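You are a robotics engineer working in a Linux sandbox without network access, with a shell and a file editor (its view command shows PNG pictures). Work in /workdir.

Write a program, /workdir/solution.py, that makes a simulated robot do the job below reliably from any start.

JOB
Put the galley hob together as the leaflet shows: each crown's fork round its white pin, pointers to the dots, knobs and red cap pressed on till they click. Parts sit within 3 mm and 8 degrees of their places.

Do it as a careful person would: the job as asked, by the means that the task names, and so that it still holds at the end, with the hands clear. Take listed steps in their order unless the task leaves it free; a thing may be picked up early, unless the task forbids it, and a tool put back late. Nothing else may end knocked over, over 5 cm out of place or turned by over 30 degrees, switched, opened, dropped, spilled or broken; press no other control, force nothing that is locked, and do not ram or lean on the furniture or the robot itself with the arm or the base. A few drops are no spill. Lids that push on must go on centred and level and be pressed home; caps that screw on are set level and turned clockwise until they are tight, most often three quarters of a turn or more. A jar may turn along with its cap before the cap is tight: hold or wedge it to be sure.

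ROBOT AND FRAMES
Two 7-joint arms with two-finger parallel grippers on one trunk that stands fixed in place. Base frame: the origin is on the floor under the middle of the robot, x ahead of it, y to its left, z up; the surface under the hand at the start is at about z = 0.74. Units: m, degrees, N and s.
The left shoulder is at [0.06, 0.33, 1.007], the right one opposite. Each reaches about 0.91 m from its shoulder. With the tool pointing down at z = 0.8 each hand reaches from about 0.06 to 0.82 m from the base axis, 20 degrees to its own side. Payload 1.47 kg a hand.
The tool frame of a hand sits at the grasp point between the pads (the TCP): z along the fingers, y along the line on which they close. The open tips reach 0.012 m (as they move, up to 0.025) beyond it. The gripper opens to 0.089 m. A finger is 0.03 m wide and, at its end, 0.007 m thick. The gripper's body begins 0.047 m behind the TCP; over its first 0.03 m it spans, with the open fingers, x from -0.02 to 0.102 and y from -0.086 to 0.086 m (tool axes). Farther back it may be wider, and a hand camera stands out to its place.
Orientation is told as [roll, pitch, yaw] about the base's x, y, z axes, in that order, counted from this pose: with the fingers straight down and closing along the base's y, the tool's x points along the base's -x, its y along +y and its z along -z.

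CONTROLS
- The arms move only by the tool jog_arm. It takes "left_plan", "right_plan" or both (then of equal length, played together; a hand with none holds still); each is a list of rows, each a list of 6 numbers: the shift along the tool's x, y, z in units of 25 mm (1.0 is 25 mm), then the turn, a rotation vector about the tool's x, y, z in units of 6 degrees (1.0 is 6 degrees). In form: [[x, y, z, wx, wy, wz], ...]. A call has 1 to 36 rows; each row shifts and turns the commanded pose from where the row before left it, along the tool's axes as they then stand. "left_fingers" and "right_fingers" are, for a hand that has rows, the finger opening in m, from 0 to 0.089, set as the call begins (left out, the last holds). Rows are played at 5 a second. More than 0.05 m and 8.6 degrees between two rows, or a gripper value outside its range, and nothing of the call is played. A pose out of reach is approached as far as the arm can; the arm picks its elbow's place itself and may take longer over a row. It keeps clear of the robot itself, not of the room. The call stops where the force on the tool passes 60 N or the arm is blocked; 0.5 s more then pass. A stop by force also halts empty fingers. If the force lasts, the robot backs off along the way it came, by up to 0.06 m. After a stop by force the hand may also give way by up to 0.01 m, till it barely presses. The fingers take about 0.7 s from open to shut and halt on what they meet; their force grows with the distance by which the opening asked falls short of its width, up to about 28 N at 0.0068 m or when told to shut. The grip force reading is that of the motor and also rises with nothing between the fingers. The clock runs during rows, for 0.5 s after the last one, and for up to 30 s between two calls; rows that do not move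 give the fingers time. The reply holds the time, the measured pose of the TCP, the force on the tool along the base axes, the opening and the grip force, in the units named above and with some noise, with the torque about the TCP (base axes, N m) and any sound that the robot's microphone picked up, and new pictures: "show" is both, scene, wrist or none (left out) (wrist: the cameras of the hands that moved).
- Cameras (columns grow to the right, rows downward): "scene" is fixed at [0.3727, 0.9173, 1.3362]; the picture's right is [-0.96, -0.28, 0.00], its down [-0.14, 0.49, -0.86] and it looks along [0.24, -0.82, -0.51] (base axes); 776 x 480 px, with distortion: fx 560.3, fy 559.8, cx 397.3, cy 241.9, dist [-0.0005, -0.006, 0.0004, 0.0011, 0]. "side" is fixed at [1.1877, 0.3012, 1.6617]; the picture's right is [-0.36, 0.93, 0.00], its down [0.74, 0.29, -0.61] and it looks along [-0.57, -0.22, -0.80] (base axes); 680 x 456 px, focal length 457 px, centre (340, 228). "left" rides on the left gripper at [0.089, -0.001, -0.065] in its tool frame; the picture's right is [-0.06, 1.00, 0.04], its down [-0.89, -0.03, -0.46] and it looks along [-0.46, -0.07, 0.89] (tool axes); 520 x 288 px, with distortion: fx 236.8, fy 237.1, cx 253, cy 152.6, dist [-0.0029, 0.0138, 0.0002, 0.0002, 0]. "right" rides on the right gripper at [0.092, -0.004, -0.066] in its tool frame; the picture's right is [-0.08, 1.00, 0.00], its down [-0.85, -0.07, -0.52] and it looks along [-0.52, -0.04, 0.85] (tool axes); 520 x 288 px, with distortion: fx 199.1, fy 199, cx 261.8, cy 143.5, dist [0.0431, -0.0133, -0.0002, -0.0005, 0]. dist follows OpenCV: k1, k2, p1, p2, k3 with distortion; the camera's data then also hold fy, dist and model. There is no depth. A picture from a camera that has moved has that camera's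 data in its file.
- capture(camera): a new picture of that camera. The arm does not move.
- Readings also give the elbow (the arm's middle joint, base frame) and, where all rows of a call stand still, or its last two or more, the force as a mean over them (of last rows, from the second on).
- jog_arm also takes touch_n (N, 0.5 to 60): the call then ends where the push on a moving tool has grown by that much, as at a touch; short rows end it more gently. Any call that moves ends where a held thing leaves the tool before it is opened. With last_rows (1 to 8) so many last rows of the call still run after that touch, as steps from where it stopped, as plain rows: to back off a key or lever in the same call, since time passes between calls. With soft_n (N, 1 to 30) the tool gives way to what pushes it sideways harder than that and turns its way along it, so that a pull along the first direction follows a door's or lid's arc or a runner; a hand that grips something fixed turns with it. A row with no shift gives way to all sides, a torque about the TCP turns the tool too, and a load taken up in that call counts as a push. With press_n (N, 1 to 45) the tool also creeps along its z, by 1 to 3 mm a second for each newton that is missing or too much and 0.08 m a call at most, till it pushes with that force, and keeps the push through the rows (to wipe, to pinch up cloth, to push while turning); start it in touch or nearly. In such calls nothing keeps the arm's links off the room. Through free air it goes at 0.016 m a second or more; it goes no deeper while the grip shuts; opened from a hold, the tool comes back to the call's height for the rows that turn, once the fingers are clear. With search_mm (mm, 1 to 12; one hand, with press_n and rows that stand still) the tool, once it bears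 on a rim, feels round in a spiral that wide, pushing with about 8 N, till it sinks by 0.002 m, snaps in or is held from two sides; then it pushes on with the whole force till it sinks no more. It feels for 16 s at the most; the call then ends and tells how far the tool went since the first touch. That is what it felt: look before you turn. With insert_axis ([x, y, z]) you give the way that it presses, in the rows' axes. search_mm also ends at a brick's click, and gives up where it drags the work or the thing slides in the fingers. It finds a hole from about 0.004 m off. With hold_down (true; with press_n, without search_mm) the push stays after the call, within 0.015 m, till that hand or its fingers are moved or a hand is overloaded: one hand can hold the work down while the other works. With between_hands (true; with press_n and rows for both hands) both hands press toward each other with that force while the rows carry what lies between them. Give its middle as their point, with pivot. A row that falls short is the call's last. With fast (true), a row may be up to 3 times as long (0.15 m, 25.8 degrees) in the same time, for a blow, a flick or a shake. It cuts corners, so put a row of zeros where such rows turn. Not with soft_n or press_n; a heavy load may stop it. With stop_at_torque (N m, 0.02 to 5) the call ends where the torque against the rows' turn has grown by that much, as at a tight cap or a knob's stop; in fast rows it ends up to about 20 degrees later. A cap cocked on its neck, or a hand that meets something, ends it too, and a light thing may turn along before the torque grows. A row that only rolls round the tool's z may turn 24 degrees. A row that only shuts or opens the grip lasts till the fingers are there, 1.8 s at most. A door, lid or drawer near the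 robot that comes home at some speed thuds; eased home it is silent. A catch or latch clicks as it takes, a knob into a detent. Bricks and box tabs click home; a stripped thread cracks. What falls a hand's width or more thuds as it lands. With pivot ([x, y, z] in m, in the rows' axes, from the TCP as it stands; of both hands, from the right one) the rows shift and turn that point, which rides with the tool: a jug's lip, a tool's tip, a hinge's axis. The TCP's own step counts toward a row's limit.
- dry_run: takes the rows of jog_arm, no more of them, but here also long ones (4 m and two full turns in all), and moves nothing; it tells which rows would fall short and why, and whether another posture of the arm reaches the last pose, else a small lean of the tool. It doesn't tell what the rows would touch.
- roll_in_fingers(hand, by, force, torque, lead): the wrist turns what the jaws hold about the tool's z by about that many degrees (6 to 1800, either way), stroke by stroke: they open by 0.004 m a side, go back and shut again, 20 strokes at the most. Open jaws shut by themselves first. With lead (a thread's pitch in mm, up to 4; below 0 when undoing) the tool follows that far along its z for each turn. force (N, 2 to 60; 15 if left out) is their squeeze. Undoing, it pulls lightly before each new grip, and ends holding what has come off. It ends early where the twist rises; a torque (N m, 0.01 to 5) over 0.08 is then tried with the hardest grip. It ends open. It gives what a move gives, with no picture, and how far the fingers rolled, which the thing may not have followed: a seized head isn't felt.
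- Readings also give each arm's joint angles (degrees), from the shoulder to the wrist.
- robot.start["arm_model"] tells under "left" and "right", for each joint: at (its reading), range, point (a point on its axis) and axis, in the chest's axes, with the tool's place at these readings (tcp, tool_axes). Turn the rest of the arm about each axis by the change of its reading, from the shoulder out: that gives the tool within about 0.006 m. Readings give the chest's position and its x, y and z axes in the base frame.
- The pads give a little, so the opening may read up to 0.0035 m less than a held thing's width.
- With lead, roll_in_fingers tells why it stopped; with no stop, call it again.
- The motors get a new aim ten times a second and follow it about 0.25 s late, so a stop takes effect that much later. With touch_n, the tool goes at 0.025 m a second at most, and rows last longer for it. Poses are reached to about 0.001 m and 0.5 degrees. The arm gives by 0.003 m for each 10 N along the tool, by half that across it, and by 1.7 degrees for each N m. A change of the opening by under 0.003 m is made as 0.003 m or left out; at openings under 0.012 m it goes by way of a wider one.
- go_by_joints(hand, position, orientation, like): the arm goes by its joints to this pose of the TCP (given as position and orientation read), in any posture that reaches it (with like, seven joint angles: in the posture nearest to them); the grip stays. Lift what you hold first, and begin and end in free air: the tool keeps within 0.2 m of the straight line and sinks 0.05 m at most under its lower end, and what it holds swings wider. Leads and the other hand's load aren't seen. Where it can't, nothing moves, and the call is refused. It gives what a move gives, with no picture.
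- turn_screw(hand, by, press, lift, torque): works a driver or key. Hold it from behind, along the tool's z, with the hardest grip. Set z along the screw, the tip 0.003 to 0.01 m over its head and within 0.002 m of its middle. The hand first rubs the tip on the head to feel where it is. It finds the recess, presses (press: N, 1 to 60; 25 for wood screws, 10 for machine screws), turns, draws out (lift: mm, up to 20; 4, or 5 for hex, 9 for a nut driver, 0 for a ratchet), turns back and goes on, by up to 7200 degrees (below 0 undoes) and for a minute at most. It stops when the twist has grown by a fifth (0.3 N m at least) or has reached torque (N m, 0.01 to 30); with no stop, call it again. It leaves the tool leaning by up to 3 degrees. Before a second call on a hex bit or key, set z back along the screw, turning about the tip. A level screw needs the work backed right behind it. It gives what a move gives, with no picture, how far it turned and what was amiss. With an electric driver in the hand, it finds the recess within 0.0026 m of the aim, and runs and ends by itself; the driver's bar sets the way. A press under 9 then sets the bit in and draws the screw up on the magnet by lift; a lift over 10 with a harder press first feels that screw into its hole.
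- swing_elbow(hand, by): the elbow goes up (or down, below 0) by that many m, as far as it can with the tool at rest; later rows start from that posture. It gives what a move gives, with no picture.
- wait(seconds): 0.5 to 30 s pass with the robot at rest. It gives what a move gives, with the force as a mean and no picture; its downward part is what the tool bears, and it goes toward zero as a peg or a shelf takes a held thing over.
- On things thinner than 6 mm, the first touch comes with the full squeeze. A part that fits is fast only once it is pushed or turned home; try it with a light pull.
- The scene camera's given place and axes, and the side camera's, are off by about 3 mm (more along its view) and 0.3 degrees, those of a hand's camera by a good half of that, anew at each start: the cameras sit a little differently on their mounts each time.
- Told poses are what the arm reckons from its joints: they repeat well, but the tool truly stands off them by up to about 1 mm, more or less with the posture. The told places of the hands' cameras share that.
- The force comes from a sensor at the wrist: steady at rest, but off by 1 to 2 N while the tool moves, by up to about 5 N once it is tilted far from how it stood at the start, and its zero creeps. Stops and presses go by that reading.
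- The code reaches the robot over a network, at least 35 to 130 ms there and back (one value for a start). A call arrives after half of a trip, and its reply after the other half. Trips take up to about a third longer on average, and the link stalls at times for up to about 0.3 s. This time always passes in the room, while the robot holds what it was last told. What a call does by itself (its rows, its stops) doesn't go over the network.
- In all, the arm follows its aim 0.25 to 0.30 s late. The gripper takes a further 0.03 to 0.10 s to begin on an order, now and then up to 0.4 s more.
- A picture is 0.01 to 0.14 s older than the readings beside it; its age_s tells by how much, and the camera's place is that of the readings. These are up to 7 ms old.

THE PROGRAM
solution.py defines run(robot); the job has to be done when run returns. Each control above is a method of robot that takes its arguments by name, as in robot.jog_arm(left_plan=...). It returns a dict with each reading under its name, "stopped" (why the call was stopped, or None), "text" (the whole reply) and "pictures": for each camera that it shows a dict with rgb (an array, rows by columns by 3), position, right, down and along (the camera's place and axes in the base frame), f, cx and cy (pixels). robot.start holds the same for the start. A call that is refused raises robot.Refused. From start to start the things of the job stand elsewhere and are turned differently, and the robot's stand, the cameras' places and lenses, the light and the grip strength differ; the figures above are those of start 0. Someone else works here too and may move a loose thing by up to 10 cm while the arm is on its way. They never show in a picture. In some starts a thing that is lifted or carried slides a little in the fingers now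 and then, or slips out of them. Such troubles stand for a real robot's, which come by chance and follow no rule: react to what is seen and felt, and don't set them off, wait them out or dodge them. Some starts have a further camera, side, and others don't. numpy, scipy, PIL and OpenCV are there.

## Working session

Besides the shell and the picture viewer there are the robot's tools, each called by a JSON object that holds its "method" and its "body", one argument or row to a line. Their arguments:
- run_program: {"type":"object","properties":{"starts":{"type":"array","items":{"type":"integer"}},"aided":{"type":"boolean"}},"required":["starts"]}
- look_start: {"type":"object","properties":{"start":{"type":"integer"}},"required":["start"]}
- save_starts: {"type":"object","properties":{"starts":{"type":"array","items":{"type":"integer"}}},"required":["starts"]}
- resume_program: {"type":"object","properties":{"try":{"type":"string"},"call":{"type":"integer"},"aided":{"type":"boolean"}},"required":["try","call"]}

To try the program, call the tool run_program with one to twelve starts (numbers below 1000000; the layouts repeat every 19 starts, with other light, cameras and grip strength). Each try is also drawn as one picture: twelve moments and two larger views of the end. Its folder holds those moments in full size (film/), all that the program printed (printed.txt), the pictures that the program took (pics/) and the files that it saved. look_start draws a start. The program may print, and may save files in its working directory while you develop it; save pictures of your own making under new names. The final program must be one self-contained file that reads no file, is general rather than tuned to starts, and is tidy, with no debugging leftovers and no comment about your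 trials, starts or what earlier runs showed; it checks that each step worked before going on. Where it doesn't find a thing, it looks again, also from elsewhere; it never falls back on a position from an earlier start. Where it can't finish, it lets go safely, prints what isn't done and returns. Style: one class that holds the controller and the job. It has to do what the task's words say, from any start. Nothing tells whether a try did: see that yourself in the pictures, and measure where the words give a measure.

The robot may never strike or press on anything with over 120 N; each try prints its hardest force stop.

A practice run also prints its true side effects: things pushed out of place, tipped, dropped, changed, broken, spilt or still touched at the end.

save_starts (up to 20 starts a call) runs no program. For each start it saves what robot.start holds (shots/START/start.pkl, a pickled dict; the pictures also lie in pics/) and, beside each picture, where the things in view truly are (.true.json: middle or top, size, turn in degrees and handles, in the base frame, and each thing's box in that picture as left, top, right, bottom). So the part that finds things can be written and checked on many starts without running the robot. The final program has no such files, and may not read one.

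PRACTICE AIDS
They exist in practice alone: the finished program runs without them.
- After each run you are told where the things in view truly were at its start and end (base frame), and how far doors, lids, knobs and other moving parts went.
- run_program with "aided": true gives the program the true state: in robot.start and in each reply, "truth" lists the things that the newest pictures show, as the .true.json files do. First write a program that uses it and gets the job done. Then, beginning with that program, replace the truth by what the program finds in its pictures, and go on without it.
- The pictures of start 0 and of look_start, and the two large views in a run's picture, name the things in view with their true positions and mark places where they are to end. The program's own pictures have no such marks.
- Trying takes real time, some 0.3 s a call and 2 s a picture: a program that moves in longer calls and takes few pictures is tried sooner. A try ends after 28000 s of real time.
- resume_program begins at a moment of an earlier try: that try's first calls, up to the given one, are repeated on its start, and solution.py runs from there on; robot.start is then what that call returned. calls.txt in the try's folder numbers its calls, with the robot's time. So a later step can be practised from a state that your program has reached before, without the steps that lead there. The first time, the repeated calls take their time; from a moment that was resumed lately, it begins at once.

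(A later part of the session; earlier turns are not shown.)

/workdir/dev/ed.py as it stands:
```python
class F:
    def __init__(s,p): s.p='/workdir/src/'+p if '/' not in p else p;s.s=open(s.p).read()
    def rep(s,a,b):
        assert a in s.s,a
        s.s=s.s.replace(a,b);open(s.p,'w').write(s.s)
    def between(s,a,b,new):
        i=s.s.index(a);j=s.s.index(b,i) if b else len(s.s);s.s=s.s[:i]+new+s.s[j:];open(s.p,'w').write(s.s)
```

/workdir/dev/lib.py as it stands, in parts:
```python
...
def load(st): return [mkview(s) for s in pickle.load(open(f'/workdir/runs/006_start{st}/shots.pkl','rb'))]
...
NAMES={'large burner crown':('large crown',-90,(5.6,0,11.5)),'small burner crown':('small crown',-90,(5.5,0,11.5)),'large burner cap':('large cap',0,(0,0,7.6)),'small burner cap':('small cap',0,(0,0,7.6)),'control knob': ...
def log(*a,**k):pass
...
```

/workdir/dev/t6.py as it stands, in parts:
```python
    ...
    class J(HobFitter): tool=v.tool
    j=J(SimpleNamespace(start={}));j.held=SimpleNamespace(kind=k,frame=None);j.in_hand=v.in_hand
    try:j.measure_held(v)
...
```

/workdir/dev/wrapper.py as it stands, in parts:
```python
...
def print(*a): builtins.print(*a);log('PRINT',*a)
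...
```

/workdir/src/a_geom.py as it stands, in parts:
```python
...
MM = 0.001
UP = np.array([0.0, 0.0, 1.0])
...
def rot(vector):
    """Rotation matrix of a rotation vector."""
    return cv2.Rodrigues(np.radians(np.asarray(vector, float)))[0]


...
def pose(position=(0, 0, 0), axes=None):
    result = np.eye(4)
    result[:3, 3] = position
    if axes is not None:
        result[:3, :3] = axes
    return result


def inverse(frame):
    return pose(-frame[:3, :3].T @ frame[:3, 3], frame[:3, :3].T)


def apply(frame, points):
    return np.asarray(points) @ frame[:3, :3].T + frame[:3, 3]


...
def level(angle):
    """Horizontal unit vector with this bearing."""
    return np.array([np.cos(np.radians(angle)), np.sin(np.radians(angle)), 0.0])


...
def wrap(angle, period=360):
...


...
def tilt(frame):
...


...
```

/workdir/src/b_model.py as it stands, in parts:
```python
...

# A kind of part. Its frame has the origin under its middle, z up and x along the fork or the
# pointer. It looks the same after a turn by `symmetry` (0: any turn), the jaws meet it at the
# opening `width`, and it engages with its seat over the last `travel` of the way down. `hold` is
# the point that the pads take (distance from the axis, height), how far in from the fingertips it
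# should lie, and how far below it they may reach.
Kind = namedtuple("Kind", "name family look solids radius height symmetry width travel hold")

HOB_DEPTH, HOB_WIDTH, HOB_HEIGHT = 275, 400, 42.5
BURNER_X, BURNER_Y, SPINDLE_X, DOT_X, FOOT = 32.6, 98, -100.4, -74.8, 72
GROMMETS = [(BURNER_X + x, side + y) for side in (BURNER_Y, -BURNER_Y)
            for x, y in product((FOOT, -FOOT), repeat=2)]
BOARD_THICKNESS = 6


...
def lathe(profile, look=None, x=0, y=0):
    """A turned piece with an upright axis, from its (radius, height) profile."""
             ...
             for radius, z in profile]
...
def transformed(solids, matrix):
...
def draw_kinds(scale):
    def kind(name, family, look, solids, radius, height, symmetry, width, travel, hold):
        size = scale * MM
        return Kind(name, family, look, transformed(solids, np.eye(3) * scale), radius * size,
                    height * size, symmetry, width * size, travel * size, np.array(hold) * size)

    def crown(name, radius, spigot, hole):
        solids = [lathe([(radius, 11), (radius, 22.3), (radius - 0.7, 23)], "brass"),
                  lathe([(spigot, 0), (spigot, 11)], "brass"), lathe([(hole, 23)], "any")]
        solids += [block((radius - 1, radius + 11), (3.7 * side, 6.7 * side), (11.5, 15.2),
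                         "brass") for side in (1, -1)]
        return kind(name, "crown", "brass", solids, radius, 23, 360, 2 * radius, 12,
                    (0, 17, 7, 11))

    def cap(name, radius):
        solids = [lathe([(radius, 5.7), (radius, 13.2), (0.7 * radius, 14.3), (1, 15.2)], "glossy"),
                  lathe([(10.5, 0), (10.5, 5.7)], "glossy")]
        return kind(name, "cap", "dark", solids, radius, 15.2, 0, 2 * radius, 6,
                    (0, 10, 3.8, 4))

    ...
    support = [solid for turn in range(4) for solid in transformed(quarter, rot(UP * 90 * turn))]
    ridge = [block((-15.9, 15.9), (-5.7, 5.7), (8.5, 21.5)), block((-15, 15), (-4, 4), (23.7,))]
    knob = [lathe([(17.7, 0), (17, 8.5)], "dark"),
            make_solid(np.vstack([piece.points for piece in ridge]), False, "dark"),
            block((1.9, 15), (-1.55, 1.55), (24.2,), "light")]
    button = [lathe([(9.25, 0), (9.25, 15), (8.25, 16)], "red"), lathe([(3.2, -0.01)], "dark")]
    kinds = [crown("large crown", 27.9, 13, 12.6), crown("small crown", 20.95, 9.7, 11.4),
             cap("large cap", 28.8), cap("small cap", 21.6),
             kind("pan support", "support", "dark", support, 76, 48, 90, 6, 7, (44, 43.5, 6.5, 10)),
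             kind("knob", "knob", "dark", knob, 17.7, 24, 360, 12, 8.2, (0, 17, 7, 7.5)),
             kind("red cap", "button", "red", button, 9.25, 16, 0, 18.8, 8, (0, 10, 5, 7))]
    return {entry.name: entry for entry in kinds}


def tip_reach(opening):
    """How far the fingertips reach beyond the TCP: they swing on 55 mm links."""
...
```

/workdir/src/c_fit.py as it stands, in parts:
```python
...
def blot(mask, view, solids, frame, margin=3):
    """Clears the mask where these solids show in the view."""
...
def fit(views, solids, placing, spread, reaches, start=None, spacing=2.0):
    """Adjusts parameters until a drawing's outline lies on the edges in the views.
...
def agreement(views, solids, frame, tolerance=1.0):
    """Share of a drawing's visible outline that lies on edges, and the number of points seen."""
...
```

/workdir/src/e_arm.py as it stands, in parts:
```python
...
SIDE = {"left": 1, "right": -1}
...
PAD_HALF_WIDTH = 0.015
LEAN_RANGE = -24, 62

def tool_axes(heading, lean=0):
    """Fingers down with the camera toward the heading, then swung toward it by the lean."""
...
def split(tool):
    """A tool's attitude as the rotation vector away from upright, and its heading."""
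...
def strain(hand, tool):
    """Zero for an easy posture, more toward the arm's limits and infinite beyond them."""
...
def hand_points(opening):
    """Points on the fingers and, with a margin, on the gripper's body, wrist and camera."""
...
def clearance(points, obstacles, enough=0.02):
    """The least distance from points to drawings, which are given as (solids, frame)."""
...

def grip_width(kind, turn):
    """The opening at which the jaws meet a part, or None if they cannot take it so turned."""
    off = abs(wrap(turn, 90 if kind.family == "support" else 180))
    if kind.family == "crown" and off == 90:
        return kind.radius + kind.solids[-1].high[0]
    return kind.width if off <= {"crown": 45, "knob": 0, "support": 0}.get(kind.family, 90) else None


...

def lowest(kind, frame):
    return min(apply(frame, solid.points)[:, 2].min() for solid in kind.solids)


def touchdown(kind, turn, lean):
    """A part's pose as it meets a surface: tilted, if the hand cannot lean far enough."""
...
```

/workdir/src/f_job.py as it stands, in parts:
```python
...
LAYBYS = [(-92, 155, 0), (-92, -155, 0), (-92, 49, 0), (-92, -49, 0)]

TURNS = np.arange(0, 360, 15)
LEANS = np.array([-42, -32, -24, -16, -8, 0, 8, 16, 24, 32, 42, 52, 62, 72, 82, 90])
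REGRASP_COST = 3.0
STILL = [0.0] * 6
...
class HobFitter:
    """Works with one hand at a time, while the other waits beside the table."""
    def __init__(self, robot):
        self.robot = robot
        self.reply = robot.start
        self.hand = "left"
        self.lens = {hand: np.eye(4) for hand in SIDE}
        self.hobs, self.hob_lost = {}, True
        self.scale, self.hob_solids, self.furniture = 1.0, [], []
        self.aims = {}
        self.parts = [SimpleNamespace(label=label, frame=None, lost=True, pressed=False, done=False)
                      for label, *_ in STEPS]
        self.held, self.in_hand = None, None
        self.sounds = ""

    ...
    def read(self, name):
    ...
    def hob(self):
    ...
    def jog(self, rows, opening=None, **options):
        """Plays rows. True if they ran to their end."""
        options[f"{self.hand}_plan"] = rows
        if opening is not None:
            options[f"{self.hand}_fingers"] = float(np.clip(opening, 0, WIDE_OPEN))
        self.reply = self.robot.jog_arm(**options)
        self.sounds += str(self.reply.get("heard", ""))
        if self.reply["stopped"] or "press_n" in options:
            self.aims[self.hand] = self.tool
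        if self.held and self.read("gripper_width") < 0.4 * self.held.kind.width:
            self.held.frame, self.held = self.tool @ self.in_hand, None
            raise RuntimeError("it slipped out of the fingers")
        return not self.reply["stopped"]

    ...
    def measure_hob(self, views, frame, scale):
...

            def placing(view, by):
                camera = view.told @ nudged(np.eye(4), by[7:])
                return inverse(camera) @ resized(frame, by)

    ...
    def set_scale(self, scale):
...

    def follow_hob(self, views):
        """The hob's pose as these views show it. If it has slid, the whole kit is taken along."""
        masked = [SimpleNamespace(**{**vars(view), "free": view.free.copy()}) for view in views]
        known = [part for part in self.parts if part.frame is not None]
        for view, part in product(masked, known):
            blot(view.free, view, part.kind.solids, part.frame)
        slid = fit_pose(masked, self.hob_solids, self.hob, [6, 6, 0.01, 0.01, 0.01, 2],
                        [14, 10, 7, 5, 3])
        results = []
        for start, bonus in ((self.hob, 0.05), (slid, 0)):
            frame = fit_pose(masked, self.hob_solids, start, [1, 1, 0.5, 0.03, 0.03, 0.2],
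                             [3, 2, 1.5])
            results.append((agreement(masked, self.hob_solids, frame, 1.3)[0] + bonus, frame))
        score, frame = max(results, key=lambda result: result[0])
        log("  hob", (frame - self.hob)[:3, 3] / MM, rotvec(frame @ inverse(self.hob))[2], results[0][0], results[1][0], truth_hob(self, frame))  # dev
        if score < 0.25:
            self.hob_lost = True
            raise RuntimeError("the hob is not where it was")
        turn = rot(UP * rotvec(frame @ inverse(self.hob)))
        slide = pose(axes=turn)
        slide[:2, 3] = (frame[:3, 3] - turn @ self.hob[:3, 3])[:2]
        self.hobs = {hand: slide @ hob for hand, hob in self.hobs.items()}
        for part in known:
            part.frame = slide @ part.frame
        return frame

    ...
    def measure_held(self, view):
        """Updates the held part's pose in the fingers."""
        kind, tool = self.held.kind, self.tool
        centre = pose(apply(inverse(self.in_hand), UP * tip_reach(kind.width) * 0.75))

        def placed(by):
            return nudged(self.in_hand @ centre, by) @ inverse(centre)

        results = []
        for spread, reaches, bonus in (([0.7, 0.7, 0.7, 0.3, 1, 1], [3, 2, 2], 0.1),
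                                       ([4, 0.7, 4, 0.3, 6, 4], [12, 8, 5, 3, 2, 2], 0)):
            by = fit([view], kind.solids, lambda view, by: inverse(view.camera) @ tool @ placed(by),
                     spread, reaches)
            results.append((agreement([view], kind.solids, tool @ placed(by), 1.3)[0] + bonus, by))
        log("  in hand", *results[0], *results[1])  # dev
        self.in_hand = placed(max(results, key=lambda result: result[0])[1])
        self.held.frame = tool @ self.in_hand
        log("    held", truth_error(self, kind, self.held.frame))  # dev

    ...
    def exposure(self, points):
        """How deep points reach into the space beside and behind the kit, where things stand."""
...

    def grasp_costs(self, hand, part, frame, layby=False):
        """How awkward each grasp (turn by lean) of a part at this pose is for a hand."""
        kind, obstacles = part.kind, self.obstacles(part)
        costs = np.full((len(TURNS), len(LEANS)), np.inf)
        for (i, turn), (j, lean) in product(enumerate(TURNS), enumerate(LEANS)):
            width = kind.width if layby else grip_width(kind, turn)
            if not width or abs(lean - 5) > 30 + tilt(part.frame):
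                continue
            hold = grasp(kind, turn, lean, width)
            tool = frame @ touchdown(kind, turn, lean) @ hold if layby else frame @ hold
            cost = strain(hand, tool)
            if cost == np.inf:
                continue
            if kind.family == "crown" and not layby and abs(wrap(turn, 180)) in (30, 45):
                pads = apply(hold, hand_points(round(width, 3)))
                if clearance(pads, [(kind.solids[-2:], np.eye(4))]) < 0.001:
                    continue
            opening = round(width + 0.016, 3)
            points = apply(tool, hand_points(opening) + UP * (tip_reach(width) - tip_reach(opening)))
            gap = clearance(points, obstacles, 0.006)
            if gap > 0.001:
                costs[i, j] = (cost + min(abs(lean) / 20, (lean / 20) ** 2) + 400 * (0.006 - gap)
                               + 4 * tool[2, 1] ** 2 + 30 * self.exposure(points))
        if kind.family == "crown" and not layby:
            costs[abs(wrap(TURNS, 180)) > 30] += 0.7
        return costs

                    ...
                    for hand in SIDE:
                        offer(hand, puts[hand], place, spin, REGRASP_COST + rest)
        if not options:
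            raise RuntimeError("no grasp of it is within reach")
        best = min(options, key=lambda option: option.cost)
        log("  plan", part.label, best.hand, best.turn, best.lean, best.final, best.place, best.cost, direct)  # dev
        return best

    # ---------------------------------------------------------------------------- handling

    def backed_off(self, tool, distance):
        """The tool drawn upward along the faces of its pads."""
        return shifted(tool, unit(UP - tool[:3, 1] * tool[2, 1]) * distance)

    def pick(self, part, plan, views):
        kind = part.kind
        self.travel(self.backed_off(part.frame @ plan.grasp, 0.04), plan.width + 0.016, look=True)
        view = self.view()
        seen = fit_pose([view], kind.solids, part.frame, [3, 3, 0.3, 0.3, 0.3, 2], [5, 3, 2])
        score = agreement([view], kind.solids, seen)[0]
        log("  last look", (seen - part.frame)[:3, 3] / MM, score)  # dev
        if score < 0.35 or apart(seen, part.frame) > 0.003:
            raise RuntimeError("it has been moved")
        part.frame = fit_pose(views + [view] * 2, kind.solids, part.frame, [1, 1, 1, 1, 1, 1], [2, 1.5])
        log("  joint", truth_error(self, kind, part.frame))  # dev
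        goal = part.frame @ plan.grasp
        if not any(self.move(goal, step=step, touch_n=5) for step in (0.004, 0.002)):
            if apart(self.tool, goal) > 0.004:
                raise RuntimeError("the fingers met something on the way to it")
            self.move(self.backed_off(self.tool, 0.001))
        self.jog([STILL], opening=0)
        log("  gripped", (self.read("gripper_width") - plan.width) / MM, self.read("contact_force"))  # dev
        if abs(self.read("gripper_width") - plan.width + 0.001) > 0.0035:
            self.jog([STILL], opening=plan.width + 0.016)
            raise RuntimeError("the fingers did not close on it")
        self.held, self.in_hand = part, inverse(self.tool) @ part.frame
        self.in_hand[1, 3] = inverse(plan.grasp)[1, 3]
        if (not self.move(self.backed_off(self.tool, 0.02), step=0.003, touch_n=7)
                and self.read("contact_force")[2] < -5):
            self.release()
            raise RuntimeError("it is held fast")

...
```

```bash
cd /workdir
cat > /tmp/e3.py <<'EOF'
exec(open('/workdir/dev/ed.py').read())
m=F('b_model.py')
m.between('''# A kind of part.''','''HOB_DEPTH, HOB''','''# A kind of part. Its frame has the origin under its middle, z up and x along the fork or the
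# pointer. It looks the same after a turn by `symmetry` (0: any turn), and it engages with its seat
# over the last `travel` of the way down.
Kind = namedtuple("Kind", "name family look solids radius height symmetry travel holds")

# A way to hold a part. The jaws meet it at the opening `width`, either side of a point that lies
# `aside` from its axis and at `height`. This point should be `depth` in from the fingertips and at
# least `inset` in from the sides of the pads, which may reach `drop` below it. The hand may be
# turned by `turns` against the part to pick it up, and by `seating` to put it in its seat.
Hold = namedtuple("Hold", "width aside height depth inset drop turns seating")

TURNS = range(0, 360, 15)
''')
m.between('''    def kind(name''','''    def crown''','''    size = scale * MM

    def kind(name, family, look, solids, radius, height, symmetry, travel, *holds):
        return Kind(name, family, look, transformed(solids, np.eye(3) * scale), radius * size,
                    height * size, symmetry, travel * size, holds)

    def hold(*lengths, turns=TURNS, seating=TURNS):
        return Hold(*np.array(lengths) * size, turns, seating)

''')
m.rep('''        return kind(name, "crown", "brass", solids, radius, 23, 360, 2 * radius, 12,
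                    (0, 17, 7, 11))''','''        beside_fork = [[turn for turn in TURNS if abs(wrap(turn, 180)) <= most] for most in (45, 30)]
        return kind(name, "crown", "brass", solids, radius, 23, 360, 12,
                    hold(2 * radius, 0, 17, 7, 4.5, 11, turns=beside_fork[0], seating=beside_fork[1]),
                    hold(2 * radius + 11, -5.5, 17, 7, 4.5, 11, turns=[90], seating=[]),
                    hold(2 * radius + 11, 5.5, 17, 7, 4.5, 11, turns=[270], seating=[]))''')
m.rep('''solids, radius, 15.2, 0, 2 * radius, 6,
                    (0, 10, 3.8, 4))''','''solids, radius, 15.2, 0, 6,
                    hold(2 * radius, 0, 10, 3.8, 4.5, 4))''')
m.between('''             kind("pan support"''','''    return {entry.name''','''             kind("pan support", "support", "dark", support, 76, 48, 90, 7,
                  *[hold(51.1, 49.85 * side, 43.2, 7.5, 7, 8, turns=TURNS[::6]) for side in (1, -1)]),
             kind("knob", "knob", "dark", knob, 17.7, 24, 360, 8.2,
                  hold(12, 0, 17, 7, 15, 7.5, turns=[0, 180]),
                  hold(35, 0, 5, 3.5, 4.5, 3.5, seating=[])),
             kind("red cap", "button", "red", button, 9.25, 16, 0, 8, hold(18.8, 0, 10, 5, 4.5, 7))]
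''')
e=F('e_arm.py')
e.rep('LEAN_RANGE = -24, 62','''LEAN_RANGE = -24, 66
LEANS = -24, -16, -8, 0, 8, 16, 24, 32
RIGHTING_LEANS = -114, -102, -90, -78, -66, -54, -42, -32, 42, 54, 66, 78, 90, 106, 120, 138, 156

# A hold, the hand's lean against the part and, if given, where along the pads' width it lies.
Stance = namedtuple("Stance", "hold lean shift")''')
e.between('def grip_width','def lowest','''def stances(kind, tipped):
    """The stances to consider for a part that lies tipped by this angle."""
    usual = [Stance(hold, lean, None) for hold, lean in product(kind.holds, LEANS)]
    return usual + [Stance(hold, lean, shift) for hold, lean, shift
                    in product(kind.holds, RIGHTING_LEANS, (-0.0105, -0.005, 0, 0.005, 0.0105))
                    if tipped > 12 and -30 < wrap(lean - np.sign(lean) * tipped) < 70]


def grasp(stance, turn):
    """The tool's pose in a part's frame.

    Leaning pads take a part near their lower corner, so that this corner stays clear of whatever
    is under the part.
    """
    hold, lean, shift = stance
    depth = hold.depth
    if shift is None:
        sine, cosine = max(abs(np.sin(np.radians(lean))), 1e-9), np.cos(np.radians(lean))
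        inset = np.clip((hold.drop - depth * cosine) / sine, hold.inset, PAD_HALF_WIDTH)
        depth = min(depth, (hold.drop - inset * sine) / cosine)
        shift = np.sign(lean) * (inset - PAD_HALF_WIDTH)
    axes = tool_axes(turn, lean)
    point = level(turn + 90) * hold.aside + UP * hold.height
    return pose(point - axes @ [shift, 0, tip_reach(hold.width) - depth], axes)


''')
f=F('f_job.py')
f.between('TURNS = np.arange','REGRASP_COST','')
f.rep('self.held, self.in_hand = None, None','self.held, self.in_hand, self.grip = None, None, 0.0')
f.rep('0.4 * self.held.kind.width','self.grip - 0.006')
f.rep('tip_reach(kind.width) * 0.75','tip_reach(self.grip) * 0.75')
f.rep('self.held, self.in_hand = part, inverse(self.tool) @ part.frame','self.held, self.in_hand, self.grip = part, inverse(self.tool) @ part.frame, plan.width')
f.between('''        results = []
        for spread, reaches, bonus in''','''        self.held.frame = tool @ self.in_hand''','''        def tried(start, spread, reaches, handicap):
            by = start + fit([view], kind.solids,
                             lambda view, by: inverse(view.camera) @ tool @ placed(start + by),
                             spread, reaches)
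            return agreement([view], kind.solids, tool @ placed(by), 1.3)[0] - handicap, by

        downward = np.r_[-tool[2, :3], 0, 0, 0]
        results = [tried(0 * downward, [0.7, 0.7, 0.7, 0.3, 1, 1], [3, 2, 2], 0)]
        results += [tried(slide * downward, [0.7, 0.7, 1.5, 0.3, 1, 1], [4, 3, 2, 2], 0.08)
                    for slide in (2.5, 5, 7.5)]
        results += [tried(np.eye(6)[4] * pivot, [1.5, 0.7, 1.5, 1.5, 6, 3], [8, 5, 3, 2, 2], 0.15)
                    for pivot in (-24, -12, 0, 12, 24)]
        score, by = max(results, key=lambda result: result[0])
        log("  in hand", results[0][0], score, by)  # dev
        if score < 0.25:
            raise RuntimeError("it has turned in the fingers")
        self.in_hand = placed(by)
''')
f.between('''    def grasp_costs''','''    # ---------------------------------------------------------------------------- handling''','''    def grasp_cost(self, hand, tool, stance, obstacles):
        """How awkward a grasp is: infinite if it is out of reach or the hand has no room."""
        cost = strain(hand, tool) if tool[2, 2] < -0.3 else np.inf
        if cost == np.inf:
            return cost
        width, lean = stance.hold.width, abs(stance.lean) / 20
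        opening = round(width + 0.016, 3)
        points = apply(tool, hand_points(opening) + UP * (tip_reach(width) - tip_reach(opening)))
        gap = clearance(points, obstacles, 0.006)
        if gap < 0.001:
            return np.inf
        return (cost + min(lean, lean ** 2) + 400 * (0.006 - gap) + 4 * tool[2, 1] ** 2
                + 30 * self.exposure(points) + 40 * abs(stance.shift or 0))

    def grasp_table(self, part, choices, tool_at):
        """Per hand, the costs by turn and stance of the tool poses that a function gives."""
        obstacles = self.obstacles(part)
        table = {hand: np.full((len(TURNS), len(choices)), np.inf) for hand in SIDE}
        for (i, turn), (j, stance) in product(enumerate(TURNS), enumerate(choices)):
            tool = tool_at(stance, turn)
            for hand in SIDE if tool is not None else ():
                table[hand][i, j] = self.grasp_cost(hand, tool, stance, obstacles)
        return table

    def plan(self, part):
        """The hand, grasp and destination of the next transfer: to the seat, or to a lay-by."""
        kind, choices = part.kind, stances(part.kind, tilt(part.frame))
        spins = [i for i, turn in enumerate(TURNS) if turn % (kind.symmetry or 1) == 0]
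        options = []

        def picking(stance, turn):
            if turn in stance.hold.turns and not fouls_fork(kind, stance, turn):
                return part.frame @ grasp(stance, turn)

        def seating(stance, turn):
            if stance.shift is None and turn in stance.hold.turns and turn in stance.hold.seating:
                return self.hob @ part.seat @ grasp(stance, turn)

        def resting(stance, turn):
            if stance.shift is None or can_pick[choices.index(stance)]:
                return self.hob @ layby @ touchdown(kind, turn, stance.lean) @ grasp(stance, turn)

        def offer(puts, place, spin, remaining):
            for hand in SIDE:
                costs = picks[hand] + np.roll(puts[hand], -spin, 0)
                i, j = np.unravel_index(np.argmin(costs), costs.shape)
                landing = touchdown(kind, TURNS[i], choices[j].lean)
                options.append(SimpleNamespace(
                    cost=costs[i, j] + remaining + 0.3 * (hand != self.hand), hand=hand,
                    width=choices[j].hold.width, grasp=grasp(choices[j], TURNS[i]),
                    info=(TURNS[i], choices[j].lean, choices[j].shift, kind.holds.index(choices[j].hold)),  # dev
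                    place=place @ pose(axes=rot(UP * TURNS[spin])) @ landing, final=not remaining))

        def least(table):
            return min(costs.min() for costs in table.values())

        picks, seats = (self.grasp_table(part, choices, tool_at) for tool_at in (picking, seating))
        can_pick = np.isfinite(list(picks.values())).any((0, 1))
        for spin in spins:
            offer(seats, part.seat, spin, 0)
        detour = least(picks) + least(seats) + REGRASP_COST
        for layby in self.free_laybys(part) if min(o.cost for o in options) > detour else ():
            rests = self.grasp_table(part, choices, resting)
            for spin in range(len(TURNS)):
                onward = min((np.roll(rests[hand], -spin, 0) + np.roll(seats[hand], -last, 0)).min()
                             for hand, last in product(SIDE, spins))
                offer(rests, layby, spin, REGRASP_COST + onward)
        best = min(options, key=lambda option: option.cost)
        log("  plan", part.label, best.hand, best.info, best.final, best.place, best.cost)  # dev
        if best.cost == np.inf:
            raise RuntimeError("no grasp of it is within reach")
        return best

    def free_laybys(self, part):
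        ring = lathe([(part.kind.radius / MM + 10, 8), (10, 8)]).points
        places = [pose(np.array(layby) * MM * self.scale) for layby in LAYBYS]
        return [place for place in places if part.kind.family != "support"
                and clearance(apply(self.hob @ place, ring), self.obstacles(part)) > 0.004]

''')
e.rep('def lowest','''def fouls_fork(kind, stance, turn):
    """Whether a pad that takes a crown by its rim would meet the fork."""
    if kind.family != "crown" or abs(wrap(turn, 180)) not in (30, 45):
        return False
    pads = apply(grasp(stance, turn), hand_points(round(stance.hold.width, 3)))
    return clearance(pads, [(kind.solids[-2:], np.eye(4))]) < 0.001


def lowest''')
f.rep('''
            def placing(view, by):
                camera = view.told''','''            own = self.without_parts(own)

            def placing(view, by):
                camera = view.told''')
f.between('''    def follow_hob''','''        slid = fit_pose''','''    def without_parts(self, views):
        """Copies of views in which the parts are masked out."""
        masked = [SimpleNamespace(**{**vars(view), "free": view.free.copy()}) for view in views]
        for view, part in product(masked, self.located()):
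            blot(view.free, view, part.kind.solids, part.frame)
        return masked

    def located(self):
        return [part for part in self.parts if part.frame is not None]

    def follow_hob(self, views):
        """The hob's pose as these views show it. If it has slid, the whole kit is taken along."""
        masked = self.without_parts(views)
''')
f.rep("for part in known:","for part in self.located():")
f.rep('''for part in self.parts
            if part.frame is not None
            and (part.kind''','''for part in self.located()
            if (part.kind''')
f.rep('''for part in self.parts
            if part is not but and part.frame is not None]''','''for part in self.located() if part is not but]''')
t=F('/workdir/dev/t6.py');t.rep("j.in_hand=v.in_hand","j.in_hand=v.in_hand;j.grip=v.width")
EOF
python3 /tmp/e3.py && python3 build.py dev && python3 dev/t6.py | grep -v "start9.*pan"; cat > dev/t4.py <<'EOF'
# offline planner on true layouts: t4.py word starts
exec(open('/workdir/dev/lib.py').read())
import json
def job(st):
    T={}
    for f in glob.glob(f'shots/{st}/**/*.true.json',recursive=True):
        d=json.load(open(f));d=d if isinstance(d,list) else d['things']
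        for t in d:
            if 'centre' in t:T[(t['name'],round(t['centre'][1],2))]=t
    T=list(T.values());h=[t for t in T if t['name']=='hob pan'][0];sc=max(h['size'][:2])/0.4
    j=HobFitter(SimpleNamespace(start={}));j.hobs=dict.fromkeys(SIDE,pose(np.array(h['centre'])+UP*.009*sc,rot(UP*(h['yaw']+90))));j.set_scale(sc)
    for t in sorted(T,key=lambda t:-t['centre'][1]):
        if t['name'] in NAMES:
            n,dy,c=NAMES[t['name']];p=[p for p in j.parts if p.kind.name==n and p.frame is None][0]
            R=rot(UP*(t['yaw']+dy));p.frame=pose(np.array(t['centre'])-R@np.array(c)*MM*sc,R)
    return j
if __name__=='__main__' and len(sys.argv)>2:
  for st in eval(sys.argv[2]):
    j=job(st);o=[];t0=time.time()
    for p in j.parts:
        if p.frame is not None and sys.argv[1] in p.label:
            try:b=j.plan(p);j.hand=b.hand;o.append('%s%s %d/%d/%d %.1f'%(b.hand[0],'' if b.final else '*',split(p.frame@b.grasp)[1],b.info[1],b.info[3],b.cost))
            except RuntimeError:o.append('NONE')
        p.frame=j.hob@p.seat
    print(st,' | '.join(o),'%.0fs'%(time.time()-t0))
EOF
python3 dev/t4.py support "list(range(14))+[33,15,16,17,18]"
```

```text
1456 lines
007_start0 53 small cap lean 8 slid [-1.3  -0.45 -0.9 ] 26 0.0 | left [ 0.34 -0.36 -1.46] tilt 10 yaw 0.0 s 0.71
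011_start7 81 pan support lean 1 slid [ -2.73  10.08 -15.09] 19 0.7 | left [ -3.12   9.97 -15.09] tilt 1 yaw 0.7 s 0.08
011_start8 34 small crown lean 24 slid [-0.66 -0.96 -0.32] 4 3.0 | left [ 0.07 -0.87  0.01] tilt 1 yaw 1.5 s 0.74
small crown 18 [ 0.42 -0.04  0.22  0.2   0.71] [0.47 0.56 0.74 0.98 0.05] min s 0.62
large cap 21 [-0.05  0.02 -0.22  0.    0.9 ] [0.37 0.35 0.74 0.   0.09] min s 0.66
small cap 19 [-0.26  0.   -0.55  0.    0.89] [0.67 0.43 0.71 0.   0.09] min s 0.65
pan support 35 [0.3  0.18 0.05 0.15 0.87] [0.72 1.72 2.81 0.3  0.13] min s 0.08
large crown 19 [ 0.05  0.02 -0.39  0.23  0.76] [0.45 0.37 0.54 1.29 0.05] min s 0.60
knob 8 [-0.07 -0.56 -0.22  0.05  0.86] [0.42 0.77 0.32 0.39 0.01] min s 0.84
red cap 4 [-0.51 -0.    0.39  0.    0.91] [0.44 0.32 0.62 0.   0.04] min s 0.84
0 l 74/0/0 1.8 | r 82/0/0 1.7 0s
1 l -114/0/1 2.0 | r 3/16/1 3.6 0s
2 l -76/0/1 1.4 | r 98/0/0 1.8 0s
3 l -12/16/1 4.3 | r 82/0/0 1.8 0s
4 l -64/8/1 2.3 | r 81/0/0 1.8 0s
5 l -95/8/1 2.9 | r 91/0/0 1.7 0s
6 l 83/0/0 1.4 | r 91/8/0 2.5 0s
7 l -84/0/1 1.4 | r 95/0/0 1.7 0s
8 l -97/0/1 2.2 | r 83/0/0 1.8 0s
9 l -83/0/1 1.4 | r 6/16/1 3.5 0s
10 l 3/24/0 4.6 | r 78/0/0 1.7 0s
11 l -58/8/1 2.2 | r 95/0/0 2.0 0sTraceback (most recent call last):
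  File "/workdir/dev/t4.py", line 19, in <module>
    j=job(st);o=[];t0=time.time()
  File "/workdir/dev/t4.py", line 10, in job
    T=list(T.values());h=[t for t in T if t['name']=='hob pan'][0];sc=max(h['size'][:2])/0.4
                         ~~~~~~~~~~~~~~~~~~~~~~~~~~~~~~~~~~~~~~^^^
IndexError: list index out of range
```

```bash
cd /workdir && sed -i 's/    j=job(st);o=\[\];t0=time.time()/    try:j=job(st);o=[];t0=time.time()\n    except IndexError:print(st,"no truth");continue/' dev/t4.py && python3 dev/t4.py "" "[1,3,10,31,50,13,33,52,15,16,17,18]"
```

```text
1 r* 97/0/0 3.4 | l -6/8/0 1.4 | r* 100/0/0 4.4 | l -87/-16/0 2.5 | l -114/0/1 2.0 | r 3/16/1 3.6 | l -37/0/0 0.3 | l 7/0/0 0.0 | l -142/0/0 1.7 6s
3 r 3/8/0 1.2 | r 43/16/0 1.5 | r 52/16/0 1.3 | l* -81/0/0 3.5 | l -12/16/1 4.3 | r 82/0/0 1.8 | l -47/0/0 0.3 | r 150/0/0 1.3 | r -101/0/0 0.0 3s
10 r -42/16/0 2.5 | r 43/16/0 1.6 | r 98/-16/0 2.3 | l* -96/0/0 3.5 | l 3/24/0 4.6 | r 78/0/0 1.7 | l -47/0/0 0.4 | r 54/0/0 0.3 | r 89/-8/0 0.5 3s
31 r* -26/0/0 4.1 | l* -15/0/0 3.4 | r 108/-24/0 3.4 | l* -95/0/0 4.2 | l -104/0/1 2.4 | r 72/0/0 1.8 | l -46/0/0 0.3 | r 117/-8/0 2.1 | r -81/0/0 0.3 10s
50 r* -26/0/0 4.1 | l* -15/0/0 3.4 | r 108/-24/0 3.4 | l* -95/0/0 4.2 | l -104/0/1 2.4 | r 72/0/0 1.8 | l -46/0/0 0.3 | r 117/-8/0 2.2 | r -67/0/0 0.3 10s
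13 l -38/8/0 1.0 | l -105/8/0 1.7 | r* 80/0/0 4.1 | l -89/-16/0 2.2 | l 84/0/0 1.5 | r 97/0/0 2.2 | l -43/0/0 0.3 | l 51/0/0 0.0 | r 80/0/0 1.6 3s
33 no truth
52 l -42/-8/0 1.2 | l 39/0/0 0.4 | r* 103/-8/0 4.3 | l 7/0/0 0.3 | l -100/0/1 1.7 | l -80/16/1 3.7 | l 80/0/0 2.2 | l -108/0/0 0.0 | l 100/-8/0 2.2 3s
15 l -48/24/0 3.0 | l 22/16/0 2.8 | r* 89/0/0 4.3 | l -107/-24/0 3.6 | l -85/0/1 1.4 | r 86/0/0 2.4 | l -38/0/0 0.3 | r 2/0/0 1.1 | r 93/0/0 1.5 3s
16 r* 72/0/2 3.6 | l* -6/0/0 3.9 | r -72/32/0 3.8 | l -57/24/0 2.9 | l -101/0/1 1.5 | r 86/0/0 1.9 | l -74/0/0 0.3 | r 129/0/0 0.4 | r 59/0/0 0.0 10s
17 l 35/8/0 0.3 | l* -67/8/1 5.4 | r* 78/0/0 3.6 | l 78/24/0 2.8 | l -86/0/1 1.3 | r 96/8/0 3.2 | l -2/-8/0 1.8 | l -31/0/0 0.0 | r 63/0/0 0.4 6s
18 r* 95/0/1 3.5 | l 20/16/0 3.0 | r* 59/0/0 3.4 | l -59/16/0 2.0 | l -77/0/1 1.4 | r 99/0/0 1.7 | l -40/0/0 0.3 | r 64/0/0 0.3 | r 87/0/0 1.2 7s
```

{"method": "run_program", "body": {
  "starts": [7,9,11,31,13,15,16,17,18,10],
  "aided": true
}}

```text
start 7: the program ran to its end; ended at 838 s after 285 calls; force stops 1, the hardest at 60 N; side effects: none; picture: runs/012_start7/film.png
truly, at the start (base frame, m): large burner crown middle [0.605, -0.306, 0.748], turned -109.0 degrees; large burner cap middle [0.612, -0.418, 0.744], turned 1.0 degrees; pan support middle [0.751, -0.361, 0.761], turned -85.0 degrees; small burner crown middle [0.597, 0.218, 0.748], turned -69.0 degrees; small burner cap middle [0.585, 0.378, 0.744], turned 56.0 degrees; pan support middle [0.74, 0.291, 0.761], turned 96.0 degrees; control knob middle [0.583, -0.494, 0.746], turned 72.0 degrees; control knob middle [0.532, 0.268, 0.748], turned -129.0 degrees; igniter cap middle [0.506, -0.234, 0.744], turned 37.0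 degrees; hob pan middle [0.677, -0.043, 0.771], turned -89.0 degrees; wood stain tin middle [0.754, -0.618, 0.789], turned 169.0 degrees; hob kit board middle [0.664, -0.043, 0.733], turned -89.0 degrees
truly, at the end (base frame, m): large burner crown middle [0.703, 0.059, 0.792], turned -89.0 degrees; large burner cap middle [0.708, 0.059, 0.806], turned -25.0 degrees; pan support middle [0.712, -0.143, 0.804], turned -89.0 degrees; small burner crown middle [0.707, -0.144, 0.792], turned -86.0 degrees; small burner cap middle [0.713, -0.144, 0.806], turned -7.0 degrees; pan support middle [0.709, 0.058, 0.804], turned 91.0 degrees; control knob middle [0.574, -0.146, 0.795], turned -89.0 degrees; control knob middle [0.571, 0.057, 0.795], turned -89.0 degrees; igniter cap middle [0.573, -0.044, 0.791], turned 80.0 degrees; wood stain tin middle [0.754, -0.618, 0.789], turned 169.0 degrees
small crown: it slipped out of the fingers
small cap: it slipped out of the fingers
The hob is put together.
calls 285 views 126 clock 837.5 real 993 cpu 54

start 9: the program ran to its end; ended at 684 s after 241 calls; force stops 0; side effects: none; picture: runs/012_start9/film.png
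truly, at the start (base frame, m): large burner crown middle [0.541, -0.332, 0.751], turned 26.0 degrees; large burner cap middle [0.691, -0.313, 0.747], turned 70.0 degrees; pan support middle [0.771, -0.177, 0.77], turned 97.0 degrees; small burner crown middle [0.463, 0.318, 0.751], turned -11.0 degrees; small burner cap middle [0.559, 0.502, 0.753], turned 7.0 degrees; pan support middle [0.687, 0.497, 0.77], turned -173.0 degrees; control knob middle [0.502, 0.017, 0.755], turned -63.0 degrees; control knob middle [0.502, 0.435, 0.757], turned -123.0 degrees; igniter cap middle [0.517, -0.123, 0.748], turned -124.0 degrees; hob pan middle [0.67, 0.139, 0.779], turned -83.0 degrees
truly, at the end (base frame, m): large burner crown middle [0.686, 0.241, 0.801], turned -83.0 degrees; large burner cap middle [0.692, 0.241, 0.814], turned 5.0 degrees; pan support middle [0.715, 0.043, 0.812], turned 97.0 degrees; small burner crown middle [0.71, 0.043, 0.801], turned -83.0 degrees; small burner cap middle [0.715, 0.043, 0.814], turned 8.0 degrees; pan support middle [0.692, 0.241, 0.812], turned -173.0 degrees; control knob middle [0.581, 0.027, 0.803], turned -83.0 degrees; control knob middle [0.557, 0.226, 0.803], turned -83.0 degrees; igniter cap middle [0.569, 0.126, 0.799], turned -140.0 degrees
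The hob is put together.
calls 241 views 107 clock 684.0 real 768 cpu 42

start 11: the program ran to its end; ended at 743 s after 218 calls; force stops 0; side effects: none; picture: runs/012_start11/film.png
truly, at the start (base frame, m): large burner crown middle [0.645, -0.247, 0.752], turned -107.0 degrees; large burner cap middle [0.656, -0.354, 0.748], turned 3.0 degrees; pan support middle [0.78, -0.311, 0.764], turned 95.0 degrees; small burner crown middle [0.511, 0.085, 0.746], turned -43.0 degrees; small burner cap middle [0.584, 0.404, 0.748], turned 173.0 degrees; pan support middle [0.797, 0.334, 0.764], turned 122.0 degrees; control knob middle [0.556, -0.441, 0.747], turned 179.0 degrees; control knob middle [0.553, 0.302, 0.752], turned -127.0 degrees; igniter cap middle [0.554, -0.26, 0.749], turned 86.0 degrees; hob pan middle [0.704, 0.009, 0.773], turned -87.0 degrees; hob kit board middle [0.692, 0.008, 0.738], turned -87.0 degrees
truly, at the end (base frame, m): large burner crown middle [0.725, 0.105, 0.794], turned -86.0 degrees; large burner cap middle [0.731, 0.105, 0.806], turned 89.0 degrees; pan support middle [0.78, -0.311, 0.764], turned 95.0 degrees; small burner crown middle [0.736, -0.085, 0.794], turned -87.0 degrees; small burner cap middle [0.741, -0.084, 0.806], turned 47.0 degrees; pan support middle [0.731, 0.105, 0.805], turned 93.0 degrees; control knob middle [0.556, -0.441, 0.747], turned 179.0 degrees; control knob middle [0.553, 0.302, 0.752], turned -127.0 degrees; igniter cap middle [0.554, -0.26, 0.749], turned 86.0 degrees; light bulb box middle [0.688, -0.551, 0.794], turned 58.0 degrees
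right pan support: no grasp of it is within reach
right pan support: no grasp of it is within reach
right pan support: no grasp of it is within reach
right pan support: no grasp of it is within reach
right pan support: no grasp of it is within reach
right pan support: no grasp of it is within reach
right pan support: no grasp of it is within reach
right pan support: no grasp of it is within reach
right pan support: no grasp of it is within reach
right pan support: no grasp of it is within reach
right pan support: no grasp of it is within reach
right pan support: no grasp of it is within reach
Not fitted: right pan support, left knob, right knob, red cap
calls 218 views 141 clock 742.8 real 663 cpu 61

start 31: the program ran to its end; ended at 836 s after 285 calls; force stops 0; side effects: none; picture: runs/012_start31/film.png
truly, at the start (base frame, m): large burner crown middle [0.585, -0.281, 0.763], turned -116.0 degrees; large burner cap middle [0.602, -0.439, 0.759], turned -102.0 degrees; pan support middle [0.725, -0.342, 0.774], turned -18.0 degrees; small burner crown middle [0.64, 0.208, 0.763], turned -76.0 degrees; small burner cap middle [0.661, 0.391, 0.754], turned 115.0 degrees; pan support middle [0.792, 0.256, 0.774], turned 76.0 degrees; control knob middle [0.494, -0.459, 0.758], turned -153.0 degrees; control knob middle [0.584, 0.263, 0.763], turned -136.0 degrees; igniter cap middle [0.482, -0.242, 0.757], turned -126.0 degrees; hob pan middle [0.685, -0.045, 0.783], turned -96.0 degrees; hob kit board middle [0.674, -0.043, 0.749], turned -96.0 degrees
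truly, at the end (base frame, m): large burner crown middle [0.721, 0.043, 0.803], turned -96.0 degrees; large burner cap middle [0.727, 0.042, 0.815], turned -15.0 degrees; pan support middle [0.706, -0.138, 0.813], turned -6.0 degrees; small burner crown middle [0.701, -0.137, 0.803], turned -98.0 degrees; small burner cap middle [0.706, -0.137, 0.815], turned -140.0 degrees; pan support middle [0.726, 0.042, 0.813], turned 84.0 degrees; control knob middle [0.583, -0.124, 0.805], turned -96.0 degrees; control knob middle [0.603, 0.056, 0.805], turned -97.0 degrees; igniter cap middle [0.593, -0.034, 0.801], turned 108.0 degrees
large crown: it has been moved
small crown: it slipped out of the fingers
The hob is put together.
calls 285 views 130 clock 836.1 real 895 cpu 59

start 13: the program ran to its end; ended at 711 s after 205 calls; force stops 0; side effects: none; picture: runs/012_start13/film.png
truly, at the start (base frame, m): large burner crown middle [0.596, -0.158, 0.763], turned -113.0 degrees; large burner cap middle [0.51, -0.34, 0.754], turned -25.0 degrees; pan support middle [0.737, -0.218, 0.775], turned -172.0 degrees; small burner crown middle [0.497, 0.378, 0.757], turned -165.0 degrees; small burner cap middle [0.607, 0.508, 0.754], turned 61.0 degrees; pan support middle [0.765, 0.393, 0.775], turned 84.0 degrees; control knob middle [0.488, -0.173, 0.762], turned -39.0 degrees; control knob middle [0.557, 0.382, 0.763], turned -133.0 degrees; igniter cap middle [0.612, -0.364, 0.754], turned 35.0 degrees; hob pan middle [0.682, 0.083, 0.783], turned -93.0 degrees; hob kit board middle [0.67, 0.083, 0.749], turned -93.0 degrees
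truly, at the end (base frame, m): large burner crown middle [0.713, 0.173, 0.803], turned -93.0 degrees; large burner cap middle [0.717, 0.173, 0.815], turned -117.0 degrees; pan support middle [0.738, -0.218, 0.775], turned -172.0 degrees; small burner crown middle [0.704, -0.011, 0.803], turned -94.0 degrees; small burner cap middle [0.71, -0.012, 0.815], turned -90.0 degrees; pan support middle [0.718, 0.173, 0.814], turned 88.0 degrees; control knob middle [0.482, -0.174, 0.761], turned -39.0 degrees; control knob middle [0.558, 0.381, 0.763], turned -133.0 degrees; igniter cap middle [0.612, -0.364, 0.754], turned 35.0 degrees
right pan support: no grasp of it is within reach
right pan support: no grasp of it is within reach
right pan support: no grasp of it is within reach
right pan support: no grasp of it is within reach
right pan support: no grasp of it is within reach
right pan support: no grasp of it is within reach
right pan support: no grasp of it is within reach
right pan support: no grasp of it is within reach
right pan support: no grasp of it is within reach
right pan support: no grasp of it is within reach
right pan support: no grasp of it is within reach
right pan support: no grasp of it is within reach
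Not fitted: right pan support, left knob, right knob, red cap
calls 205 views 136 clock 711.1 real 665 cpu 53

start 15: the program ran to its end; ended at 763 s after 254 calls; force stops 0; side effects: none; picture: runs/012_start15/film.png
truly, at the start (base frame, m): large burner crown middle [0.626, -0.196, 0.757], turned -108.0 degrees; large burner cap middle [0.611, -0.373, 0.753], turned 89.0 degrees; pan support middle [0.772, -0.248, 0.769], turned -4.0 degrees; small burner crown middle [0.607, 0.328, 0.757], turned -68.0 degrees; small burner cap middle [0.682, 0.498, 0.753], turned 148.0 degrees; pan support middle [0.755, 0.382, 0.769], turned 95.0 degrees; control knob middle [0.514, -0.217, 0.756], turned 93.0 degrees; control knob middle [0.542, 0.378, 0.758], turned -128.0 degrees; igniter cap middle [0.513, -0.382, 0.748], turned -12.0 degrees; hob pan middle [0.692, 0.069, 0.779], turned -88.0 degrees
truly, at the end (base frame, m): large burner crown middle [0.716, 0.165, 0.799], turned -88.0 degrees; large burner cap middle [0.722, 0.165, 0.812], turned 141.0 degrees; pan support middle [0.729, -0.026, 0.81], turned 2.0 degrees; small burner crown middle [0.724, -0.026, 0.799], turned -87.0 degrees; small burner cap middle [0.728, -0.025, 0.812], turned -174.0 degrees; pan support middle [0.721, 0.165, 0.81], turned 92.0 degrees; control knob middle [0.599, -0.031, 0.802], turned -87.0 degrees; control knob middle [0.591, 0.159, 0.802], turned -87.0 degrees; igniter cap middle [0.595, 0.064, 0.798], turned 24.0 degrees
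The hob is put together.
calls 254 views 107 clock 763.1 real 908 cpu 40

start 16: the program ran to its end; ended at 717 s after 234 calls; force stops 0; side effects: none; picture: runs/012_start16/film.png
truly, at the start (base frame, m): large burner crown middle [0.626, -0.235, 0.757], turned -107.0 degrees; large burner cap middle [0.636, -0.344, 0.754], turned 3.0 degrees; pan support middle [0.776, -0.309, 0.769], turned 86.0 degrees; small burner crown middle [0.602, 0.282, 0.757], turned -67.0 degrees; small burner cap middle [0.602, 0.392, 0.754], turned 3.0 degrees; pan support middle [0.753, 0.369, 0.769], turned 169.0 degrees; control knob middle [0.536, -0.243, 0.758], turned 39.0 degrees; control knob middle [0.613, 0.438, 0.758], turned -164.0 degrees; igniter cap middle [0.569, -0.378, 0.754], turned 45.0 degrees; hob pan middle [0.69, 0.027, 0.778], turned -87.0 degrees; hob kit board middle [0.678, 0.026, 0.744], turned -87.0 degrees
truly, at the end (base frame, m): large burner crown middle [0.712, 0.12, 0.798], turned -87.0 degrees; large burner cap middle [0.717, 0.121, 0.81], turned 119.0 degrees; pan support middle [0.726, -0.064, 0.809], turned 92.0 degrees; small burner crown middle [0.72, -0.064, 0.798], turned -87.0 degrees; small burner cap middle [0.724, -0.064, 0.81], turned 34.0 degrees; pan support middle [0.717, 0.12, 0.809], turned -177.0 degrees; control knob middle [0.6, -0.069, 0.8], turned -87.0 degrees; control knob middle [0.592, 0.115, 0.8], turned -87.0 degrees; igniter cap middle [0.596, 0.023, 0.797], turned 61.0 degrees; wood stain tin middle [0.63, 0.605, 0.8], turned -34.0 degrees; light bulb box middle [0.653, -0.555, 0.8], turned 82.0 degrees
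small crown: the fingers did not close on it
The hob is put together.
calls 234 views 111 clock 717.0 real 740 cpu 53

start 17: the program ran to its end; ended at 795 s after 264 calls; force stops 0; side effects: none; picture: runs/012_start17/film.png
truly, at the start (base frame, m): large burner crown middle [0.512, 0.025, 0.761], turned -25.0 degrees; large burner cap middle [0.652, -0.275, 0.76], turned 3.0 degrees; pan support middle [0.789, -0.215, 0.778], turned 96.0 degrees; small burner crown middle [0.612, 0.321, 0.764], turned -67.0 degrees; small burner cap middle [0.611, 0.426, 0.76], turned 3.0 degrees; pan support middle [0.751, 0.404, 0.778], turned 4.0 degrees; control knob middle [0.519, -0.094, 0.762], turned -121.0 degrees; control knob middle [0.576, 0.472, 0.765], turned 88.0 degrees; igniter cap middle [0.687, -0.317, 0.761], turned -42.0 degrees; wood stain tin middle [0.642, -0.495, 0.805], turned -63.0 degrees; hob pan middle [0.703, 0.08, 0.788], turned -87.0 degrees; hob kit board middle [0.69, 0.079, 0.749], turned -87.0 degrees
truly, at the end (base frame, m): large burner crown middle [0.723, 0.186, 0.81], turned -86.0 degrees; large burner cap middle [0.73, 0.186, 0.824], turned -17.0 degrees; pan support middle [0.741, -0.023, 0.823], turned 94.0 degrees; small burner crown middle [0.736, -0.023, 0.81], turned -87.0 degrees; small burner cap middle [0.742, -0.023, 0.824], turned 27.0 degrees; pan support middle [0.729, 0.186, 0.823], turned 4.0 degrees; control knob middle [0.6, -0.032, 0.813], turned -86.0 degrees; control knob middle [0.587, 0.178, 0.813], turned -87.0 degrees; igniter cap middle [0.593, 0.073, 0.809], turned -155.0 degrees; wood stain tin middle [0.642, -0.495, 0.805], turned -63.0 degrees
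The hob is put together.
calls 264 views 131 clock 794.5 real 825 cpu 44

start 18: the program ran to its end; ended at 710 s after 248 calls; force stops 0; side effects: none; picture: runs/012_start18/film.png
truly, at the start (base frame, m): large burner crown middle [0.488, -0.376, 0.747], turned 95.0 degrees; large burner cap middle [0.6, -0.322, 0.744], turned 0.0 degrees; pan support middle [0.743, -0.292, 0.76], turned 99.0 degrees; small burner crown middle [0.596, 0.297, 0.748], turned -70.0 degrees; small burner cap middle [0.601, 0.406, 0.744], turned 0.0 degrees; pan support middle [0.752, 0.406, 0.757], turned -167.0 degrees; control knob middle [0.498, -0.261, 0.748], turned -26.0 degrees; control knob middle [0.533, 0.348, 0.748], turned -130.0 degrees; igniter cap middle [0.69, -0.405, 0.739], turned 163.0 degrees; hob pan middle [0.671, 0.042, 0.769], turned -90.0 degrees; hob kit board middle [0.659, 0.042, 0.734], turned -90.0 degrees
truly, at the end (base frame, m): large burner crown middle [0.698, 0.137, 0.789], turned -90.0 degrees; large burner cap middle [0.704, 0.137, 0.802], turned 60.0 degrees; pan support middle [0.703, -0.053, 0.8], turned 90.0 degrees; small burner crown middle [0.697, -0.052, 0.789], turned -90.0 degrees; small burner cap middle [0.703, -0.052, 0.802], turned 32.0 degrees; pan support middle [0.703, 0.137, 0.8], turned 180.0 degrees; control knob middle [0.574, -0.052, 0.792], turned -90.0 degrees; control knob middle [0.575, 0.137, 0.792], turned -90.0 degrees; igniter cap middle [0.575, 0.042, 0.788], turned -174.0 degrees
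truly, parts that move: brown return box inner wall turns from 90 (shut) to 0 (open) degrees: 0 at the start, 0 to 0 on the way, 0 at the end
The hob is put together.
calls 248 views 108 clock 710.4 real 769 cpu 45

start 10: the program ran to its end; ended at 637 s after 222 calls; force stops 0; side effects: none; picture: runs/012_start10/film.png
truly, at the start (base frame, m): large burner crown middle [0.602, -0.404, 0.758], turned -117.0 degrees; large burner cap middle [0.595, -0.557, 0.754], turned 68.0 degrees; pan support middle [0.738, -0.456, 0.77], turned 78.0 degrees; small burner crown middle [0.664, 0.113, 0.758], turned -77.0 degrees; small burner cap middle [0.678, 0.272, 0.754], turned -6.0 degrees; pan support middle [0.824, 0.146, 0.77], turned 94.0 degrees; control knob middle [0.521, -0.19, 0.756], turned -36.0 degrees; control knob middle [0.611, 0.172, 0.758], turned -137.0 degrees; igniter cap middle [0.5, -0.567, 0.754], turned 179.0 degrees; hob pan middle [0.705, -0.154, 0.78], turned -97.0 degrees; hob kit board middle [0.693, -0.153, 0.743], turned -97.0 degrees; light bulb box middle [0.619, -0.734, 0.799], turned 23.0 degrees
truly, at the end (base frame, m): large burner crown middle [0.743, -0.06, 0.801], turned -97.0 degrees; large burner cap middle [0.749, -0.061, 0.814], turned 162.0 degrees; pan support middle [0.727, -0.256, 0.812], turned 173.0 degrees; small burner crown middle [0.72, -0.254, 0.801], turned -96.0 degrees; small burner cap middle [0.726, -0.255, 0.814], turned -37.0 degrees; pan support middle [0.75, -0.061, 0.812], turned 83.0 degrees; control knob middle [0.594, -0.239, 0.803], turned -97.0 degrees; control knob middle [0.617, -0.045, 0.803], turned -97.0 degrees; igniter cap middle [0.605, -0.142, 0.799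], turned 58.0 degrees; light bulb box middle [0.619, -0.734, 0.799], turned 23.0 degrees
left knob: it has been moved
The hob is put together.
calls 222 views 106 clock 637.3 real 663 cpu 37
```

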